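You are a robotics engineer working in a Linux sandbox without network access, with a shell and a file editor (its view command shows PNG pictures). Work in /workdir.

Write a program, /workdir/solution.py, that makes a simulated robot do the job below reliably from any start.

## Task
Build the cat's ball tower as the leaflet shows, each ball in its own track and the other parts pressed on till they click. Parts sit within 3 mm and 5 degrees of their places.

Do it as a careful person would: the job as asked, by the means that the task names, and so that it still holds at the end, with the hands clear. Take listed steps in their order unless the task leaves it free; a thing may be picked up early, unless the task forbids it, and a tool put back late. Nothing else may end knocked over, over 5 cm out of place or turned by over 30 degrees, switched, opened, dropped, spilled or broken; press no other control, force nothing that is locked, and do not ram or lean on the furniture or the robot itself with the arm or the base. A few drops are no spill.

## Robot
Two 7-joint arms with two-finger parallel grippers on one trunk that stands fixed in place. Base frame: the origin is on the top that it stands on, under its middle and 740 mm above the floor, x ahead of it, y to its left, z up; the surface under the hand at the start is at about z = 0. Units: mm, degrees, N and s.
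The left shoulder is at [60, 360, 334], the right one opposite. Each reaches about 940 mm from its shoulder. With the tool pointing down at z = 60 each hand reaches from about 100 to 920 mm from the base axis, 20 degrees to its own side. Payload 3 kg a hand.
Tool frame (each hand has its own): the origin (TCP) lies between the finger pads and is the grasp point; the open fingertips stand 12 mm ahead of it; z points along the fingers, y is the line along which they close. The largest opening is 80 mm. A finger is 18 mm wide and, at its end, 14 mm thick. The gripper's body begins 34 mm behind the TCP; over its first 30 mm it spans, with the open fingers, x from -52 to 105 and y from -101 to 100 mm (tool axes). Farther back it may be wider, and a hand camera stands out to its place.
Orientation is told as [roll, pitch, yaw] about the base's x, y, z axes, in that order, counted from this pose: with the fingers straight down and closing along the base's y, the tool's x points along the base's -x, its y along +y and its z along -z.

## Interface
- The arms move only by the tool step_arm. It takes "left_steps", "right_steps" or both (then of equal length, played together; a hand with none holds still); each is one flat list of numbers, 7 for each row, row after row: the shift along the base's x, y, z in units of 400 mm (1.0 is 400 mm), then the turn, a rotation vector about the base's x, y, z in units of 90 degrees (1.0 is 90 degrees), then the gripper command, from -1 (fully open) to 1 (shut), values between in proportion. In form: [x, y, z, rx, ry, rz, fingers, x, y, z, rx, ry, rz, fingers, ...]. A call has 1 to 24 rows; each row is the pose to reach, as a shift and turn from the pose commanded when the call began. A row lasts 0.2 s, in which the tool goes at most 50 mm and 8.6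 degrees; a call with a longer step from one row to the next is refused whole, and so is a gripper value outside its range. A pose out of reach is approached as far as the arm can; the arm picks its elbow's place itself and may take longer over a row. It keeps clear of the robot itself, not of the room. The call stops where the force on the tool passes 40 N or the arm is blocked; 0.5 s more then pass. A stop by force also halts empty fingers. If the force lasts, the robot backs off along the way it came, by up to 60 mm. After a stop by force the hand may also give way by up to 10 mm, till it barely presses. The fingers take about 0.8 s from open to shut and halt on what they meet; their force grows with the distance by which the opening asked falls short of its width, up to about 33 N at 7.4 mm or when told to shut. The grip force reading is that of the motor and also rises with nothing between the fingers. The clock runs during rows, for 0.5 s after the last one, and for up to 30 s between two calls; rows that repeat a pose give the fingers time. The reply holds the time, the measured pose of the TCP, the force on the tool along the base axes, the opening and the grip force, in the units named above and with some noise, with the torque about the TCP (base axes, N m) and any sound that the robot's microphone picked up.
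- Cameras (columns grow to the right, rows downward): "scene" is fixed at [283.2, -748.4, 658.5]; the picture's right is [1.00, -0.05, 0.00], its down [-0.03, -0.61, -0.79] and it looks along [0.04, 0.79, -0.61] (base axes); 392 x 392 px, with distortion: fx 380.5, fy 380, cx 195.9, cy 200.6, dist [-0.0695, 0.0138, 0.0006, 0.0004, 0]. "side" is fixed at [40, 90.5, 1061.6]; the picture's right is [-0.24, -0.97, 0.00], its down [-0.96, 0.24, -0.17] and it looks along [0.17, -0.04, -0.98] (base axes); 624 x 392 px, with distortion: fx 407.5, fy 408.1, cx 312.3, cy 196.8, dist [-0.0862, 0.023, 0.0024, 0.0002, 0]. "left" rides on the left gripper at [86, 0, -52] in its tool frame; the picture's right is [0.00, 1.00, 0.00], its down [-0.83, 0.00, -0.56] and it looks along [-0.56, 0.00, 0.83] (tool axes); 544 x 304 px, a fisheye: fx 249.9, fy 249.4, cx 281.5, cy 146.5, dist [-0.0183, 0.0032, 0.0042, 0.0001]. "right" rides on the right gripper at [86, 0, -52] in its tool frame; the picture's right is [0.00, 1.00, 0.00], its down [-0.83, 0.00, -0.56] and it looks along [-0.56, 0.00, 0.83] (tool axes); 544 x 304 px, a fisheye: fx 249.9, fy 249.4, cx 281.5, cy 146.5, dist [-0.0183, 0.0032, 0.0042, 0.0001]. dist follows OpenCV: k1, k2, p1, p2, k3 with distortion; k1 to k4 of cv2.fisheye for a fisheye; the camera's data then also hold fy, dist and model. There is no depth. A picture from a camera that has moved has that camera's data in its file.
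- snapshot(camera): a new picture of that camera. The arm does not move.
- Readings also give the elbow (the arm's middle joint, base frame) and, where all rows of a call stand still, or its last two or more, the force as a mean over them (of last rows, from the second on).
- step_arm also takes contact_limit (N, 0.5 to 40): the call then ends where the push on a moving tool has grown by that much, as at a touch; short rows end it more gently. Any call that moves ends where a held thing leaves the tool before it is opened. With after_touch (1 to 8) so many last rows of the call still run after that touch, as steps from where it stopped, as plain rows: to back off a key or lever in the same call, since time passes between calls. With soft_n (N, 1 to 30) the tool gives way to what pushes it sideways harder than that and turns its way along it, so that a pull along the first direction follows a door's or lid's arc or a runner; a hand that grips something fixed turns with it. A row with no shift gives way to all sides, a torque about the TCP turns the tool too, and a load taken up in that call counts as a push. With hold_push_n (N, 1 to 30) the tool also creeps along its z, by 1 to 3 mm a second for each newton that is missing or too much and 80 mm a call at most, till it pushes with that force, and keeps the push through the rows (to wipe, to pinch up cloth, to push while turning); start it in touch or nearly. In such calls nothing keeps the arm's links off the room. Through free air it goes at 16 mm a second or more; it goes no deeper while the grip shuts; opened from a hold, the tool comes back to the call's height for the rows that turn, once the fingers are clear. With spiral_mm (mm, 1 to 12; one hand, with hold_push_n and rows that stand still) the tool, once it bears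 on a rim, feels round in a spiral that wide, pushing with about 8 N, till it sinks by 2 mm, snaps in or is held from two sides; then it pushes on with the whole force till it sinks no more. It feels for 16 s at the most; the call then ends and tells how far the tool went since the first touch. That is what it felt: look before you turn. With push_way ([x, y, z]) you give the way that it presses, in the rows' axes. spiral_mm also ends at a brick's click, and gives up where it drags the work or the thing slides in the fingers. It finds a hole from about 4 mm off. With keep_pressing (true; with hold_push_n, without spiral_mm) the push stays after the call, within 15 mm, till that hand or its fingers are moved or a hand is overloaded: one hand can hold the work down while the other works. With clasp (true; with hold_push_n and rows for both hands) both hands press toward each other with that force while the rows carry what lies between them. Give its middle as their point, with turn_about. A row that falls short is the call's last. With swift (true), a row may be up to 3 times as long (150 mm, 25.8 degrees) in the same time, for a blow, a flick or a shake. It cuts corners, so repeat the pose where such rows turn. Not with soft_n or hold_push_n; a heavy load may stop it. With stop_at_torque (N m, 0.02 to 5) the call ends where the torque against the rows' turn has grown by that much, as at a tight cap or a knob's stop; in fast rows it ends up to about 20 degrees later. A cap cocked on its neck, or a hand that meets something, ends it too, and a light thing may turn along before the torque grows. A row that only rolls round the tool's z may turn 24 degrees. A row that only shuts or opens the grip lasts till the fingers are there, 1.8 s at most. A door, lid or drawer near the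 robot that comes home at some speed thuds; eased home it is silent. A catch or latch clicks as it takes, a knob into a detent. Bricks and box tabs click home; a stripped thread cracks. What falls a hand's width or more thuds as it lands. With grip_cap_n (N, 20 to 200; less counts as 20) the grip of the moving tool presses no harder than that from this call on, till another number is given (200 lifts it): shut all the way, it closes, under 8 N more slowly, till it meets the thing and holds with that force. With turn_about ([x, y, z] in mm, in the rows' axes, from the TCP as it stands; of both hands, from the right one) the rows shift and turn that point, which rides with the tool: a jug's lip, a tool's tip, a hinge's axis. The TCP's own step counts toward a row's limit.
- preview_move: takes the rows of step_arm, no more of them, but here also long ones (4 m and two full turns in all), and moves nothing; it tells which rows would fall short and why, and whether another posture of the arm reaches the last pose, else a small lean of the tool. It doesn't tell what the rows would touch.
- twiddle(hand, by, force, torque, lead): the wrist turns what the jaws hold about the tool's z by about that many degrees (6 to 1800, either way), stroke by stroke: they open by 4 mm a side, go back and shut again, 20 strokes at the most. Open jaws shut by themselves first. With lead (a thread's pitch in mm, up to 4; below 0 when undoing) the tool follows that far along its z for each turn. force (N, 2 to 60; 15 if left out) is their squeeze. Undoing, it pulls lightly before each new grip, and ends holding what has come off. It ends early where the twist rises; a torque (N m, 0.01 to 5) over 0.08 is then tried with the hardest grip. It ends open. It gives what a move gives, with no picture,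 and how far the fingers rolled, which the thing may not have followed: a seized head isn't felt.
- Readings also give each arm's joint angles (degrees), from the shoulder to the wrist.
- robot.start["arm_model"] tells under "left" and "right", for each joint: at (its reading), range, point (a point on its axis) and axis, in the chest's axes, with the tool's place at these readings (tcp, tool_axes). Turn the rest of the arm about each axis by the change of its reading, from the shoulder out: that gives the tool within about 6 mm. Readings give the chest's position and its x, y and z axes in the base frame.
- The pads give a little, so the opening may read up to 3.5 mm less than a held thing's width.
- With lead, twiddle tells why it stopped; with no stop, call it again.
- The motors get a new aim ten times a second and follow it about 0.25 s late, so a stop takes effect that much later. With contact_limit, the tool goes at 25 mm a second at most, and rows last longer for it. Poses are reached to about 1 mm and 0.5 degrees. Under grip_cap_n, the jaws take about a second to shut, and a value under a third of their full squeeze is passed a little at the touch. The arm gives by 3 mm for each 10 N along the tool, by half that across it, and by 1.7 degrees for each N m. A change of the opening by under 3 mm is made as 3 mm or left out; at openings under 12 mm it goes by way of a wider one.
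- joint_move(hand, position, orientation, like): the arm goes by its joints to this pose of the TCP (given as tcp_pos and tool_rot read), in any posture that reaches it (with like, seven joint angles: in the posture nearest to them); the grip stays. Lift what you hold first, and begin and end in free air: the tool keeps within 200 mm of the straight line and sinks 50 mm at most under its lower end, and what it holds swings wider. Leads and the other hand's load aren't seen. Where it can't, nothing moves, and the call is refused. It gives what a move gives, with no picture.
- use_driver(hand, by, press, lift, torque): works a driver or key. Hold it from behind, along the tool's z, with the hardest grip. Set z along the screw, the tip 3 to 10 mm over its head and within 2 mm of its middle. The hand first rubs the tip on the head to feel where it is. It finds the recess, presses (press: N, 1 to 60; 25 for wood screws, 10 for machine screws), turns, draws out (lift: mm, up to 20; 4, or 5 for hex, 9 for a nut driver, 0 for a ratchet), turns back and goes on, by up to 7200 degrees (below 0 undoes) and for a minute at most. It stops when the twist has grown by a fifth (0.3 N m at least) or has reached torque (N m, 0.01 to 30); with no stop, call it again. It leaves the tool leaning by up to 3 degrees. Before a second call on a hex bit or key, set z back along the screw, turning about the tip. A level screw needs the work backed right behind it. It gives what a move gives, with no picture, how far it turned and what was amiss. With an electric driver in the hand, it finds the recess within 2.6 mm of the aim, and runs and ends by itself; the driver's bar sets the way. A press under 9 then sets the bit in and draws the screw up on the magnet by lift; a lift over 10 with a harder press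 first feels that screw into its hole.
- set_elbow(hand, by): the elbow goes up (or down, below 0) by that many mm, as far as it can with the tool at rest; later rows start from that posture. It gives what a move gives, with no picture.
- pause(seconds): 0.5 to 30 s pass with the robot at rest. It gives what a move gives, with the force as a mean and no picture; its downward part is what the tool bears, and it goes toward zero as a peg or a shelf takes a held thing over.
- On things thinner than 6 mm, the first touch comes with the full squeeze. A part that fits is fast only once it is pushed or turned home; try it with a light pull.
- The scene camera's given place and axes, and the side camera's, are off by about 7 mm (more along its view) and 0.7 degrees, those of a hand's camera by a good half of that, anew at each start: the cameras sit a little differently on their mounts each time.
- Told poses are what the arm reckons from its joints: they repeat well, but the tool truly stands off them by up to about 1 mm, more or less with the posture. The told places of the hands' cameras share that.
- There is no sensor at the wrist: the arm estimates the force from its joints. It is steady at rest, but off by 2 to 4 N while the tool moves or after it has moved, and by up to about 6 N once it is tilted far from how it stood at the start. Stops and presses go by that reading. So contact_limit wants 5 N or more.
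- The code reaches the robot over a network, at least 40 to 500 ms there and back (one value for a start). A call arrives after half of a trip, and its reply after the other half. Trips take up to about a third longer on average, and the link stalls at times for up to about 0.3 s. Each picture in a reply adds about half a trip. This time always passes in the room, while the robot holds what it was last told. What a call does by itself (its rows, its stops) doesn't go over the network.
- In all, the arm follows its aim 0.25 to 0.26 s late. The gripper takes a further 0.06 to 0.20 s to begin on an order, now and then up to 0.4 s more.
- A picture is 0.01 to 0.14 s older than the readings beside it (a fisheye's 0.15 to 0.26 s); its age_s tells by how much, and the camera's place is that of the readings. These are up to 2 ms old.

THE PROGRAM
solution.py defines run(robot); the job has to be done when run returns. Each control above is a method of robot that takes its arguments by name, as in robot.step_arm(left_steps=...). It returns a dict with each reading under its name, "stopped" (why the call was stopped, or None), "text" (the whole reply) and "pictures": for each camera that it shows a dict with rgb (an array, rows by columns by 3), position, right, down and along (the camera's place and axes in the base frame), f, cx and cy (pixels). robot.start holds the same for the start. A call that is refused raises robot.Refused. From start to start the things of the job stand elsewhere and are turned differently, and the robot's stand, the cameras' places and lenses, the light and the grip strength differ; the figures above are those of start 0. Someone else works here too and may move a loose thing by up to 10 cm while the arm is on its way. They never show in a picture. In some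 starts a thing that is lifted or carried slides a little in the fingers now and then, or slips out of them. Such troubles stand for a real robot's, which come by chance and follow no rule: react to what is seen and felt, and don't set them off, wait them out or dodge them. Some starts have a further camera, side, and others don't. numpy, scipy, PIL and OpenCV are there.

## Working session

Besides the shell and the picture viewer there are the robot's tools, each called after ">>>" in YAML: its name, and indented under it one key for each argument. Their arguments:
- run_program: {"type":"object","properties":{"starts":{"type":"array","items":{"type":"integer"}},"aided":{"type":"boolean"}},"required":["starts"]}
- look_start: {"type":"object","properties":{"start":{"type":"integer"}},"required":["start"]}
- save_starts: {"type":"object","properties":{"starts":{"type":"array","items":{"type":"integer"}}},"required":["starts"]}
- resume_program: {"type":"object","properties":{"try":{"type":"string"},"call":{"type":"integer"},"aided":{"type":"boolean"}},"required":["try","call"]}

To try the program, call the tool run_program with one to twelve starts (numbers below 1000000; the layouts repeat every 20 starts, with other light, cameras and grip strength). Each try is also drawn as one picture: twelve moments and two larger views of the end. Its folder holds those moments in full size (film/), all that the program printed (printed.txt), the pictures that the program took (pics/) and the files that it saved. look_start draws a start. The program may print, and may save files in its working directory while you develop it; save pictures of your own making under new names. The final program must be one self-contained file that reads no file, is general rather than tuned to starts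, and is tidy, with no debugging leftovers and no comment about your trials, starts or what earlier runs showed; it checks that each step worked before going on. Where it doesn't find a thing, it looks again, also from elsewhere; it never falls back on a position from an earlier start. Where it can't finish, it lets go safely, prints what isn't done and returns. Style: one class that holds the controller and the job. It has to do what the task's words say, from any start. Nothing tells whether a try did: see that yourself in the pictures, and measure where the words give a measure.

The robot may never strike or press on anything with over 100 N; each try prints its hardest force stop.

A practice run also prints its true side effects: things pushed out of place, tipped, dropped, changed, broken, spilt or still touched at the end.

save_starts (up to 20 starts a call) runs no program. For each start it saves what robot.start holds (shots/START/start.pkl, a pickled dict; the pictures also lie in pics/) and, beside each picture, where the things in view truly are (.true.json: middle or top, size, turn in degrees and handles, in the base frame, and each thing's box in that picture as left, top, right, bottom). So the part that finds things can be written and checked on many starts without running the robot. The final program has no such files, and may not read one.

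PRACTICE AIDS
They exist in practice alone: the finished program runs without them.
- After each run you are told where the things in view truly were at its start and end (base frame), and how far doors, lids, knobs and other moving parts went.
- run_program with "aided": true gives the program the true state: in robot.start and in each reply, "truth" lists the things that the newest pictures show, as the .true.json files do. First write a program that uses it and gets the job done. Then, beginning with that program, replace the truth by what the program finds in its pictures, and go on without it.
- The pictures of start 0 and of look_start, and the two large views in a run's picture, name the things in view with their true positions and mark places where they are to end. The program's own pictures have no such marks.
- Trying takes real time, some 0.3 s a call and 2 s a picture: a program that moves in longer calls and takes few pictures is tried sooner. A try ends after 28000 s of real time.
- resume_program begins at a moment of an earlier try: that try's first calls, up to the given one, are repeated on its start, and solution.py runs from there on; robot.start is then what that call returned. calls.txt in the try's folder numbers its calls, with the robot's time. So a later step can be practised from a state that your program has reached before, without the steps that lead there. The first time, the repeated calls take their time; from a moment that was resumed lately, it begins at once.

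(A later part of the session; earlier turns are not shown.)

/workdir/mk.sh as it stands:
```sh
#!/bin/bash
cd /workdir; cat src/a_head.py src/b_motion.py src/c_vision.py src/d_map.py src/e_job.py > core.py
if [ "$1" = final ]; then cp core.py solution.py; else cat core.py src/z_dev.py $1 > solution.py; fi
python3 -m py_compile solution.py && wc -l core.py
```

View /tmp/m78.png

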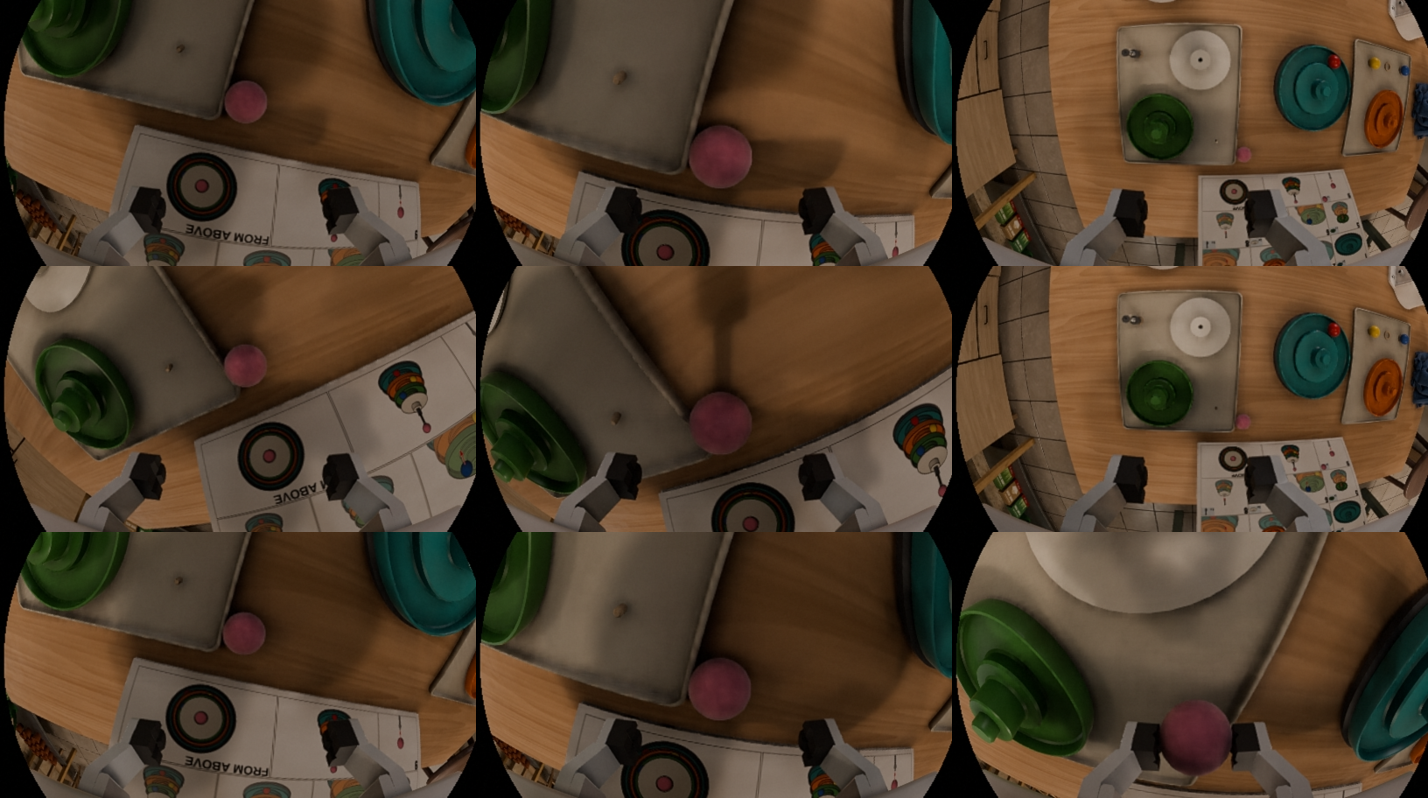

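>>> resume_program:
  try: "054_start152"
  call: 205
  aided: true

```text
start 152: the program ran to its end; ended at 449 s after 36 calls; force stops 0; side effects: none; picture: runs/059_start152/film.png
truly, at the start (base frame, mm): cat tower base middle [252.0, -35.0, 34.0], turned -165.0 degrees; track ball middle [206.0, 272.0, 22.0], turned -91.0 degrees; track ball middle [204.0, 197.0, 22.0], turned -91.0 degrees; track ball middle [207.0, 347.0, 22.0], turned -91.0 degrees; middle ball track middle [361.0, 279.0, 32.0], turned -91.0 degrees; upper ball track middle [366.0, -362.0, 32.0], turned -90.0 degrees; tower roof middle [218.0, -274.0, 22.0], turned -90.0 degrees; spring stalk middle [203.0, -407.0, 58.0], turned -90.0 degrees; felt pompom middle [363.0, -227.0, 21.0], turned 117.0 degrees; cat tower leaflet middle [595.0, -60.0, 133.0], turned -90.0 degrees; first cat tower tray middle [311.0, 260.0, 6.0], turned -91.0 degrees; second cat tower tray middle [298.0, -322.0, 9.0], turned -90.0 degrees
truly, at the end (base frame, mm): cat tower base middle [252.0, -35.0, 34.0], turned -165.0 degrees; track ball middle [183.0, 3.0, 33.0], turned -140.0 degrees; track ball middle [187.0, -19.0, 77.0], turned -71.0 degrees; track ball middle [205.0, -9.0, 121.0], turned -89.0 degrees; middle ball track middle [252.0, -35.0, 84.0], turned -106.0 degrees; upper ball track middle [252.0, -35.0, 128.0], turned -62.0 degrees; tower roof middle [252.0, -35.0, 162.0], turned -77.0 degrees; spring stalk middle [252.0, -35.0, 220.0], turned -45.0 degrees; felt pompom middle [252.0, -35.0, 277.0], turned 70.0 degrees; blue t-shirt middle [299.0, 506.0, 39.0], its own corners (two of the hem, then the upper outer ends) [[303.0, 428.0, 7.0], [272.0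, 511.0, 2.0], [398.0, 525.0, 1.0], [227.0, 449.0, 3.0]], the middle of its top edge [374.0, 566.0, 7.0], 15% lying open; second cat tower tray middle [298.0, -322.0, 9.0], turned -90.0 degrees; first cat tower tray middle [311.0, 260.0, 6.0], turned -91.0 degrees
```

```bash
cd /workdir && grep -E "TOUCH|hold pompom|set down|^adding|^moving|^reaching|gave up|tower is|Not on|No click|heard" runs/059_start152/printed.txt | cut -c1-170
```

```text
  [215] TOUCH goal [ 362.79 -227.47   22.97   75.      0.  ] -> [ 363.3 -227.7   25.    75.     0. ] [-0.5 -1.2  1.6]
  [218] hold pompom off [ 0.18 -0.    6.93] axis [-0.01  0.01 -1.  ] w 33.0 pose [ 363.1 -227.4   26.4   75.     0. ]
  [223] hold pompom off [-0.68  0.46  7.16] axis [-0.01  0.01 -1.  ] w 33.0 pose [252.6 -35.6 327.7  30.   -0.3]
  [227] hold pompom off [-0.83  0.69  7.08] axis [-0.01  0.01 -1.  ] w 33.0 pose [251.2 -36.1 289.3  30.   -0.3]
   [235] t=438.6 step_arm ['heard: snap']
  [235] TOUCH goal [251.7  -35.06 302.3   30.     0.  ] -> [251.7 -34.6 307.   30.    0. ] [ 0.6 -0.1  1.4]
The tower is built.
```

```bash
cd /workdir && ./mk.sh final && cp solution.py final_v4.py && rm -rf src_v4 && cp -r src src_v4 && awk 'length>120' solution.py | wc -l && diff final_v3.py solution.py
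```

```text
1315 core.py
0
949c949
<             if self.pose(hand)[2] > grip[2] + 1.5:
---
>             if self.pose(hand)[2] > self.at[name][2] + height + 1.5:
```

>>> run_program:
  starts: [60,61,62,63,64,65,66,67,68,69]
  aided: false

```text
start 60: the program ran to its end; ended at 400 s after 256 calls; force stops 0; side effects: none; picture: runs/060_start60/film.png
truly, at the start (base frame, mm): cat tower base middle [239.0, 24.0, 34.0], turned 101.0 degrees; track ball middle [193.0, 322.0, 22.0], turned -90.0 degrees; track ball middle [193.0, 247.0, 22.0], turned -90.0 degrees; track ball middle [193.0, 397.0, 22.0], turned -90.0 degrees; middle ball track middle [348.0, 332.0, 32.0], turned -90.0 degrees; upper ball track middle [377.0, -297.0, 32.0], turned -88.0 degrees; tower roof middle [226.0, -213.0, 22.0], turned -88.0 degrees; spring stalk middle [215.0, -347.0, 58.0], turned -88.0 degrees; felt pompom middle [409.0, -52.0, 17.0], turned 160.0 degrees; cat tower leaflet middle [586.0, 60.0, 133.0], turned -91.0 degrees; first cat tower tray middle [298.0, 312.0, 6.0], turned -90.0 degrees; second cat tower tray middle [308.0, -259.0, 9.0], turned -88.0 degrees; blue t-shirt middle [299.0, 555.0, 39.0], its own corners (two of the hem, then the upper outer ends) [[303.0, 478.0, 7.0], [272.0, 561.0, 2.0], [399.0, 575.0, 1.0], [227.0, 499.0, 3.0]], the middle of its top edge [374.0, 616.0, 7.0], 15% lying open
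truly, at the end (base frame, mm): cat tower base middle [240.0, 24.0, 34.0], turned 101.0 degrees; track ball middle [185.0, 79.0, 33.0], turned -100.0 degrees; track ball middle [183.0, 56.0, 77.0], turned -109.0 degrees; track ball middle [194.0, 50.0, 121.0], turned -130.0 degrees; middle ball track middle [240.0, 24.0, 84.0], turned -120.0 degrees; upper ball track middle [240.0, 24.0, 128.0], turned -58.0 degrees; tower roof middle [240.0, 24.0, 162.0], turned -73.0 degrees; spring stalk middle [240.0, 24.0, 220.0], turned -58.0 degrees; felt pompom middle [240.0, 24.0, 277.0], turned 174.0 degrees; blue t-shirt middle [299.0, 556.0, 39.0], its own corners (two of the hem, then the upper outer ends) [[303.0, 478.0, 7.0], [272.0, 561.0, 2.0], [399.0, 575.0, 1.0], [227.0, 499.0, 3.0]], the middle of its top edge [374.0, 616.0, 7.0], 15% lying open; first cat tower tray middle [298.0, 312.0, 6.0], turned -90.0 degrees; second cat tower tray middle [308.0, -259.0, 9.0], turned -88.0 degrees
The tower is built.

start 61: the program ran to its end; ended at 443 s after 250 calls; force stops 0; side effects: none; picture: runs/060_start61/film.png
truly, at the start (base frame, mm): cat tower base middle [365.0, -33.0, 34.0], turned -87.0 degrees; track ball middle [295.0, 268.0, 22.0], turned -95.0 degrees; track ball middle [288.0, 193.0, 22.0], turned -95.0 degrees; track ball middle [301.0, 343.0, 22.0], turned -95.0 degrees; middle ball track middle [450.0, 265.0, 32.0], turned -95.0 degrees; upper ball track middle [469.0, -381.0, 32.0], turned -88.0 degrees; tower roof middle [318.0, -299.0, 22.0], turned -88.0 degrees; spring stalk middle [308.0, -433.0, 58.0], turned -88.0 degrees; felt pompom middle [530.0, -114.0, 17.0], turned 11.0 degrees; first cat tower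 tray middle [398.0, 249.0, 6.0], turned -95.0 degrees; cat tower leaflet middle [685.0, -30.0, 133.0], turned -91.0 degrees; blue t-shirt middle [399.0, 505.0, 39.0], its own corners (two of the hem, then the upper outer ends) [[403.0, 428.0, 7.0], [372.0, 511.0, 2.0], [499.0, 525.0, 1.0], [327.0, 449.0, 3.0]], the middle of its top edge [474.0, 566.0, 7.0], 15% lying open; second cat tower tray middle [400.0, -344.0, 9.0], turned -88.0 degrees
truly, at the end (base frame, mm): cat tower base middle [366.0, -33.0, 34.0], turned -87.0 degrees; track ball middle [298.0, 6.0, 33.0], turned -81.0 degrees; track ball middle [309.0, 0.0, 77.0], turned -110.0 degrees; track ball middle [319.0, -5.0, 121.0], turned -87.0 degrees; middle ball track middle [366.0, -33.0, 84.0], turned -125.0 degrees; upper ball track middle [366.0, -33.0, 128.0], turned -58.0 degrees; tower roof middle [366.0, -33.0, 162.0], turned -76.0 degrees; spring stalk middle [366.0, -33.0, 220.0], turned -43.0 degrees; felt pompom middle [366.0, -33.0, 277.0], turned 24.0 degrees; blue t-shirt middle [399.0, 505.0, 39.0], its own corners (two of the hem, then the upper outer ends) [[403.0, 428.0, 7.0], [372.0, 511.0, 2.0], [499.0, 525.0, 1.0], [327.0, 449.0, 3.0]], the middle of its top edge [474.0, 566.0, 7.0], 15% lying open; second cat tower tray middle [400.0, -344.0, 9.0], turned -88.0 degrees; first cat tower tray middle [398.0, 250.0, 6.0], turned -95.0 degrees
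The tower is built.

start 62: the program ran to its end; ended at 408 s after 270 calls; force stops 0; side effects: none; picture: runs/060_start62/film.png
truly, at the start (base frame, mm): cat tower base middle [392.0, -75.0, 34.0], turned -172.0 degrees; track ball middle [287.0, 232.0, 22.0], turned -91.0 degrees; track ball middle [286.0, 157.0, 22.0], turned -91.0 degrees; track ball middle [288.0, 307.0, 22.0], turned -91.0 degrees; middle ball track middle [442.0, 239.0, 32.0], turned -91.0 degrees; upper ball track middle [466.0, -405.0, 32.0], turned -86.0 degrees; tower roof middle [312.0, -328.0, 22.0], turned -86.0 degrees; spring stalk middle [307.0, -461.0, 58.0], turned -86.0 degrees; felt pompom middle [518.0, -271.0, 21.0], turned 34.0 degrees; second cat tower tray middle [395.0, -370.0, 9.0], turned -86.0 degrees; first cat tower tray middle [392.0, 220.0, 6.0], turned -91.0 degrees; cat tower leaflet middle [688.0, -83.0, 133.0], turned -91.0 degrees; blue t-shirt middle [399.0, 455.0, 39.0], its own corners (two of the hem, then the upper outer ends) [[403.0, 378.0, 7.0], [372.0, 461.0, 2.0], [499.0, 475.0, 1.0], [327.0, 399.0, 3.0]], the middle of its top edge [474.0, 516.0, 7.0], 15% lying open
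truly, at the end (base frame, mm): cat tower base middle [392.0, -75.0, 34.0], turned -172.0 degrees; track ball middle [324.0, -36.0, 33.0], turned -121.0 degrees; track ball middle [334.0, -44.0, 77.0], turned -106.0 degrees; track ball middle [345.0, -49.0, 121.0], turned -65.0 degrees; middle ball track middle [392.0, -75.0, 84.0], turned -106.0 degrees; upper ball track middle [392.0, -75.0, 128.0], turned -71.0 degrees; tower roof middle [392.0, -75.0, 162.0], turned -71.0 degrees; spring stalk middle [392.0, -75.0, 220.0], turned -56.0 degrees; felt pompom middle [392.0, -75.0, 277.0], turned 48.0 degrees; blue t-shirt middle [399.0, 455.0, 39.0], its own corners (two of the hem, then the upper outer ends) [[403.0, 378.0, 7.0], [372.0, 461.0, 2.0], [499.0, 475.0, 1.0], [327.0, 399.0, 3.0]], the middle of its top edge [474.0, 516.0, 7.0], 15% lying open; second cat tower tray middle [395.0, -371.0, 9.0], turned -86.0 degrees; first cat tower tray middle [392.0, 220.0, 6.0], turned -91.0 degrees
moving the pompom aside: the pompom part has moved
moving the pompom aside: the pompom part has moved
The tower is built.

start 63: the program ran to its end; ended at 433 s after 279 calls; force stops 0; side effects: none; picture: runs/060_start63/film.png
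truly, at the start (base frame, mm): cat tower base middle [353.0, -83.0, 34.0], turned 91.0 degrees; track ball middle [235.0, 211.0, 22.0], turned -85.0 degrees; track ball middle [242.0, 136.0, 22.0], turned -85.0 degrees; track ball middle [229.0, 286.0, 22.0], turned -85.0 degrees; middle ball track middle [389.0, 234.0, 32.0], turned -85.0 degrees; upper ball track middle [422.0, -445.0, 32.0], turned -84.0 degrees; tower roof middle [265.0, -373.0, 22.0], turned -84.0 degrees; spring stalk middle [264.0, -507.0, 58.0], turned -84.0 degrees; felt pompom middle [479.0, -304.0, 21.0], turned -104.0 degrees; second cat tower tray middle [350.0, -413.0, 9.0], turned -84.0 degrees; cat tower leaflet middle [638.0, -49.0, 133.0], turned -90.0 degrees; first cat tower tray middle [341.0, 210.0, 6.0], turned -85.0 degrees
truly, at the end (base frame, mm): cat tower base middle [352.0, -81.0, 34.0], turned 91.0 degrees; track ball middle [285.0, -43.0, 33.0], turned -87.0 degrees; track ball middle [298.0, -49.0, 77.0], turned -85.0 degrees; track ball middle [308.0, -54.0, 121.0], turned -71.0 degrees; middle ball track middle [352.0, -81.0, 84.0], turned -100.0 degrees; upper ball track middle [352.0, -81.0, 128.0], turned -69.0 degrees; tower roof middle [352.0, -81.0, 162.0], turned -70.0 degrees; spring stalk middle [352.0, -81.0, 220.0], turned -54.0 degrees; felt pompom middle [352.0, -81.0, 277.0], turned -164.0 degrees; blue t-shirt middle [349.0, 456.0, 39.0], its own corners (two of the hem, then the upper outer ends) [[353.0, 378.0, 7.0], [322.0, 461.0, 2.0], [448.0, 475.0, 1.0], [277.0, 399.0, 3.0]], the middle of its top edge [424.0, 516.0, 7.0], 15% lying open; second cat tower tray middle [350.0, -411.0, 9.0], turned -84.0 degrees; first cat tower tray middle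 [341.0, 210.0, 6.0], turned -85.0 degrees
The tower is built.

start 64: the program ran to its end; ended at 472 s after 272 calls; force stops 0; side effects: none; picture: runs/060_start64/film.png
truly, at the start (base frame, mm): cat tower base middle [273.0, 0.0, 34.0], turned 163.0 degrees; track ball middle [198.0, 307.0, 22.0], turned -92.0 degrees; track ball middle [196.0, 232.0, 22.0], turned -92.0 degrees; track ball middle [200.0, 382.0, 22.0], turned -92.0 degrees; middle ball track middle [353.0, 313.0, 32.0], turned -92.0 degrees; upper ball track middle [363.0, -353.0, 32.0], turned -92.0 degrees; tower roof middle [217.0, -260.0, 22.0], turned -92.0 degrees; spring stalk middle [198.0, -392.0, 58.0], turned -92.0 degrees; felt pompom middle [452.0, 45.0, 17.0], turned -175.0 degrees; cat tower leaflet middle [592.0, 21.0, 133.0], turned -90.0 degrees; first cat tower tray middle [303.0, 295.0, 6.0], turned -92.0 degrees; blue t-shirt middle [299.0, 555.0, 39.0], its own corners (two of the hem, then the upper outer ends) [[303.0, 478.0, 7.0], [272.0, 561.0, 2.0], [399.0, 575.0, 1.0], [227.0, 499.0, 3.0]], the middle of its top edge [374.0, 616.0, 7.0], 15% lying open
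truly, at the end (base frame, mm): cat tower base middle [271.0, 0.0, 34.0], turned 164.0 degrees; track ball middle [205.0, 39.0, 33.0], turned -80.0 degrees; track ball middle [216.0, 34.0, 77.0], turned -109.0 degrees; track ball middle [228.0, 28.0, 121.0], turned -98.0 degrees; middle ball track middle [271.0, 0.0, 84.0], turned -121.0 degrees; upper ball track middle [271.0, 0.0, 128.0], turned -61.0 degrees; tower roof middle [271.0, 0.0, 162.0], turned -77.0 degrees; spring stalk middle [271.0, 0.0, 220.0], turned -62.0 degrees; felt pompom middle [271.0, 0.0, 277.0], turned 158.0 degrees; blue t-shirt middle [299.0, 555.0, 39.0], its own corners (two of the hem, then the upper outer ends) [[303.0, 478.0, 7.0], [272.0, 561.0, 2.0], [399.0, 575.0, 1.0], [227.0, 499.0, 3.0]], the middle of its top edge [374.0, 616.0, 7.0], 15% lying open; second cat tower tray middle [296.0, -310.0, 9.0], turned -92.0 degrees; first cat tower tray middle [303.0, 295.0, 6.0], turned -92.0 degrees
The tower is built.

start 65: the program ran to its end; ended at 436 s after 247 calls; force stops 0; side effects: none; picture: runs/060_start65/film.png
truly, at the start (base frame, mm): cat tower base middle [272.0, -30.0, 34.0], turned -87.0 degrees; track ball middle [189.0, 262.0, 22.0], turned -91.0 degrees; track ball middle [188.0, 187.0, 22.0], turned -91.0 degrees; track ball middle [190.0, 337.0, 22.0], turned -91.0 degrees; middle ball track middle [344.0, 270.0, 32.0], turned -91.0 degrees; upper ball track middle [368.0, -365.0, 32.0], turned -85.0 degrees; tower roof middle [212.0, -291.0, 22.0], turned -85.0 degrees; spring stalk middle [210.0, -425.0, 58.0], turned -85.0 degrees; felt pompom middle [272.0, -181.0, 17.0], turned 1.0 degrees; cat tower leaflet middle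 [587.0, -8.0, 133.0], turned -89.0 degrees; second cat tower tray middle [296.0, -332.0, 9.0], turned -85.0 degrees; first cat tower tray middle [294.0, 250.0, 6.0], turned -91.0 degrees
truly, at the end (base frame, mm): cat tower base middle [271.0, -30.0, 34.0], turned -87.0 degrees; track ball middle [203.0, 9.0, 33.0], turned -81.0 degrees; track ball middle [215.0, 3.0, 77.0], turned -93.0 degrees; track ball middle [224.0, -2.0, 121.0], turned -120.0 degrees; middle ball track middle [271.0, -30.0, 84.0], turned -106.0 degrees; upper ball track middle [271.0, -30.0, 128.0], turned -55.0 degrees; tower roof middle [271.0, -30.0, 162.0], turned -70.0 degrees; spring stalk middle [271.0, -30.0, 220.0], turned -37.0 degrees; felt pompom middle [271.0, -30.0, 277.0], turned -59.0 degrees; blue t-shirt middle [299.0, 505.0, 39.0], its own corners (two of the hem, then the upper outer ends) [[303.0, 428.0, 7.0], [272.0, 511.0, 2.0], [399.0, 525.0, 1.0], [227.0, 449.0, 3.0]], the middle of its top edge [374.0, 566.0, 7.0], 15% lying open; second cat tower tray middle [296.0, -332.0, 9.0], turned -85.0 degrees; first cat tower tray middle [294.0, 250.0, 6.0], turned -91.0 degrees
The tower is built.

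start 66: the program ran to its end; ended at 370 s after 248 calls; force stops 0; side effects: none; picture: runs/060_start66/film.png
truly, at the start (base frame, mm): cat tower base middle [268.0, -45.0, 34.0], turned 160.0 degrees; track ball middle [245.0, 278.0, 22.0], turned -95.0 degrees; track ball middle [238.0, 203.0, 22.0], turned -95.0 degrees; track ball middle [252.0, 353.0, 22.0], turned -95.0 degrees; middle ball track middle [400.0, 274.0, 32.0], turned -95.0 degrees; upper ball track middle [418.0, -375.0, 32.0], turned -90.0 degrees; tower roof middle [270.0, -287.0, 22.0], turned -90.0 degrees; spring stalk middle [255.0, -420.0, 58.0], turned -90.0 degrees; felt pompom middle [421.0, -233.0, 21.0], turned -81.0 degrees; cat tower leaflet middle [635.0, -40.0, 133.0], turned -90.0 degrees; second cat tower tray middle [350.0, -335.0, 9.0], turned -90.0 degrees; first cat tower tray middle [349.0, 258.0, 6.0], turned -95.0 degrees
truly, at the end (base frame, mm): cat tower base middle [268.0, -45.0, 34.0], turned 160.0 degrees; track ball middle [201.0, -7.0, 33.0], turned -84.0 degrees; track ball middle [212.0, -13.0, 77.0], turned -111.0 degrees; track ball middle [222.0, -19.0, 121.0], turned -164.0 degrees; middle ball track middle [268.0, -45.0, 84.0], turned -125.0 degrees; upper ball track middle [268.0, -45.0, 128.0], turned -59.0 degrees; tower roof middle [268.0, -45.0, 162.0], turned -75.0 degrees; spring stalk middle [268.0, -45.0, 220.0], turned -45.0 degrees; felt pompom middle [268.0, -45.0, 277.0], turned -120.0 degrees; blue t-shirt middle [349.0, 505.0, 39.0], its own corners (two of the hem, then the upper outer ends) [[353.0, 428.0, 7.0], [322.0, 511.0, 2.0], [449.0, 525.0, 1.0], [277.0, 449.0, 3.0]], the middle of its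 top edge [424.0, 566.0, 7.0], 15% lying open; second cat tower tray middle [350.0, -335.0, 9.0], turned -90.0 degrees; first cat tower tray middle [349.0, 258.0, 6.0], turned -95.0 degrees
The tower is built.

start 67: the program ran to its end; ended at 396 s after 258 calls; force stops 0; side effects: none; picture: runs/060_start67/film.png
truly, at the start (base frame, mm): cat tower base middle [370.0, 10.0, 34.0], turned -90.0 degrees; track ball middle [289.0, 280.0, 22.0], turned -91.0 degrees; track ball middle [287.0, 205.0, 22.0], turned -91.0 degrees; track ball middle [290.0, 355.0, 22.0], turned -91.0 degrees; middle ball track middle [444.0, 287.0, 32.0], turned -91.0 degrees; upper ball track middle [466.0, -361.0, 32.0], turned -92.0 degrees; tower roof middle [320.0, -269.0, 22.0], turned -92.0 degrees; spring stalk middle [301.0, -401.0, 58.0], turned -92.0 degrees; felt pompom middle [463.0, -137.0, 17.0], turned -146.0 degrees; cat tower leaflet middle [684.0, -27.0, 133.0], turned -90.0 degrees; second cat tower tray middle [399.0, -319.0, 9.0], turned -92.0 degrees; first cat tower tray middle [393.0, 268.0, 6.0], turned -91.0 degrees; blue t-shirt middle [399.0, 555.0, 39.0], its own corners (two of the hem, then the upper outer ends) [[403.0, 478.0, 7.0], [372.0, 561.0, 2.0], [499.0, 575.0, 1.0], [327.0, 499.0, 3.0]], the middle of its top edge [474.0, 616.0, 7.0], 15% lying open
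truly, at the end (base frame, mm): cat tower base middle [370.0, 11.0, 34.0], turned -90.0 degrees; track ball middle [302.0, 49.0, 33.0], turned -121.0 degrees; track ball middle [314.0, 43.0, 77.0], turned -106.0 degrees; track ball middle [325.0, 37.0, 121.0], turned -80.0 degrees; middle ball track middle [370.0, 11.0, 84.0], turned -122.0 degrees; upper ball track middle [370.0, 11.0, 128.0], turned -62.0 degrees; tower roof middle [370.0, 11.0, 162.0], turned -77.0 degrees; spring stalk middle [370.0, 11.0, 220.0], turned -62.0 degrees; felt pompom middle [370.0, 11.0, 277.0], turned 153.0 degrees; blue t-shirt middle [399.0, 555.0, 39.0], its own corners (two of the hem, then the upper outer ends) [[403.0, 478.0, 7.0], [372.0, 561.0, 2.0], [499.0, 575.0, 1.0], [327.0, 499.0, 3.0]], the middle of its top edge [474.0, 616.0, 7.0], 15% lying open; second cat tower tray middle [399.0, -319.0, 9.0], turned -92.0 degrees; first cat tower tray middle [393.0, 268.0, 6.0], turned -91.0 degrees
adding the orange part: the orange part has moved
adding the orange part: the orange part has moved
The tower is built.

start 68: the program ran to its end; ended at 394 s after 250 calls; force stops 0; side effects: none; picture: runs/060_start68/film.png
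truly, at the start (base frame, mm): cat tower base middle [393.0, 11.0, 34.0], turned 93.0 degrees; track ball middle [293.0, 320.0, 22.0], turned -97.0 degrees; track ball middle [284.0, 245.0, 22.0], turned -97.0 degrees; track ball middle [301.0, 394.0, 22.0], turned -97.0 degrees; middle ball track middle [448.0, 312.0, 32.0], turned -97.0 degrees; upper ball track middle [460.0, -321.0, 32.0], turned -94.0 degrees; tower roof middle [319.0, -222.0, 22.0], turned -94.0 degrees; spring stalk middle [294.0, -354.0, 58.0], turned -94.0 degrees; felt pompom middle [432.0, -200.0, 21.0], turned 43.0 degrees; first cat tower tray middle [396.0, 298.0, 6.0], turned -97.0 degrees; cat tower leaflet middle [686.0, 0.0, 133.0], turned -90.0 degrees; second cat tower tray middle [395.0, -276.0, 9.0], turned -94.0 degrees
truly, at the end (base frame, mm): cat tower base middle [393.0, 11.0, 34.0], turned 94.0 degrees; track ball middle [325.0, 50.0, 33.0], turned -83.0 degrees; track ball middle [337.0, 43.0, 77.0], turned -113.0 degrees; track ball middle [348.0, 38.0, 121.0], turned -68.0 degrees; middle ball track middle [393.0, 11.0, 84.0], turned -126.0 degrees; upper ball track middle [393.0, 11.0, 128.0], turned -64.0 degrees; tower roof middle [393.0, 11.0, 162.0], turned -79.0 degrees; spring stalk middle [393.0, 11.0, 220.0], turned -64.0 degrees; felt pompom middle [393.0, 11.0, 277.0], turned 58.0 degrees; blue t-shirt middle [399.0, 555.0, 39.0], its own corners (two of the hem, then the upper outer ends) [[403.0, 478.0, 7.0], [372.0, 561.0, 2.0], [499.0, 575.0, 1.0], [327.0, 499.0, 3.0]], the middle of its top edge [474.0, 616.0, 7.0], 15% lying open; first cat tower tray middle [396.0, 298.0, 6.0], turned -97.0 degrees; second cat tower tray middle [395.0, -276.0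, 9.0], turned -94.0 degrees
The tower is built.

start 69: the program ran to its end; ended at 416 s after 259 calls; force stops 0; side effects: none; picture: runs/060_start69/film.png
truly, at the start (base frame, mm): cat tower base middle [326.0, 21.0, 34.0], turned 89.0 degrees; track ball middle [289.0, 305.0, 22.0], turned -87.0 degrees; track ball middle [293.0, 230.0, 22.0], turned -87.0 degrees; track ball middle [285.0, 380.0, 22.0], turned -87.0 degrees; middle ball track middle [443.0, 323.0, 32.0], turned -87.0 degrees; upper ball track middle [440.0, -361.0, 32.0], turned -85.0 degrees; tower roof middle [285.0, -286.0, 22.0], turned -85.0 degrees; spring stalk middle [282.0, -420.0, 58.0], turned -85.0 degrees; felt pompom middle [488.0, -87.0, 17.0], turned 102.0 degrees; cat tower leaflet middle [665.0, -86.0, 133.0], turned -87.0 degrees; second cat tower tray middle [369.0, -327.0, 9.0], turned -85.0 degrees; first cat tower tray middle [394.0, 301.0, 6.0], turned -87.0 degrees; blue t-shirt middle [399.0, 556.0, 39.0], its own corners (two of the hem, then the upper outer ends) [[403.0, 478.0, 7.0], [372.0, 561.0, 2.0], [498.0, 575.0, 1.0], [327.0, 499.0, 3.0]], the middle of its top edge [474.0, 616.0, 7.0], 15% lying open
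truly, at the end (base frame, mm): cat tower base middle [326.0, 21.0, 34.0], turned 89.0 degrees; track ball middle [258.0, 60.0, 33.0], turned -88.0 degrees; track ball middle [269.0, 53.0, 77.0], turned -102.0 degrees; track ball middle [280.0, 48.0, 121.0], turned -93.0 degrees; middle ball track middle [326.0, 21.0, 84.0], turned -116.0 degrees; upper ball track middle [326.0, 21.0, 128.0], turned -56.0 degrees; tower roof middle [326.0, 21.0, 162.0], turned -72.0 degrees; spring stalk middle [326.0, 21.0, 220.0], turned -35.0 degrees; felt pompom middle [326.0, 21.0, 277.0], turned 117.0 degrees; blue t-shirt middle [399.0, 556.0, 39.0], its own corners (two of the hem, then the upper outer ends) [[403.0, 478.0, 7.0], [372.0, 561.0, 2.0], [498.0, 575.0, 1.0], [327.0, 499.0, 3.0]], the middle of its top edge [474.0, 616.0, 7.0], 15% lying open; second cat tower tray middle [369.0, -327.0, 9.0], turned -85.0 degrees; first cat tower tray middle [395.0, 301.0, 6.0], turned -87.0 degrees
adding the orange part: the orange part slipped out of the fingers
The tower is built.
```

```bash
cd /workdir && cmp solution.py final_v4.py && cmp solution.py runs/060_start69/solution.py && echo unchanged
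```

```text
unchanged
```

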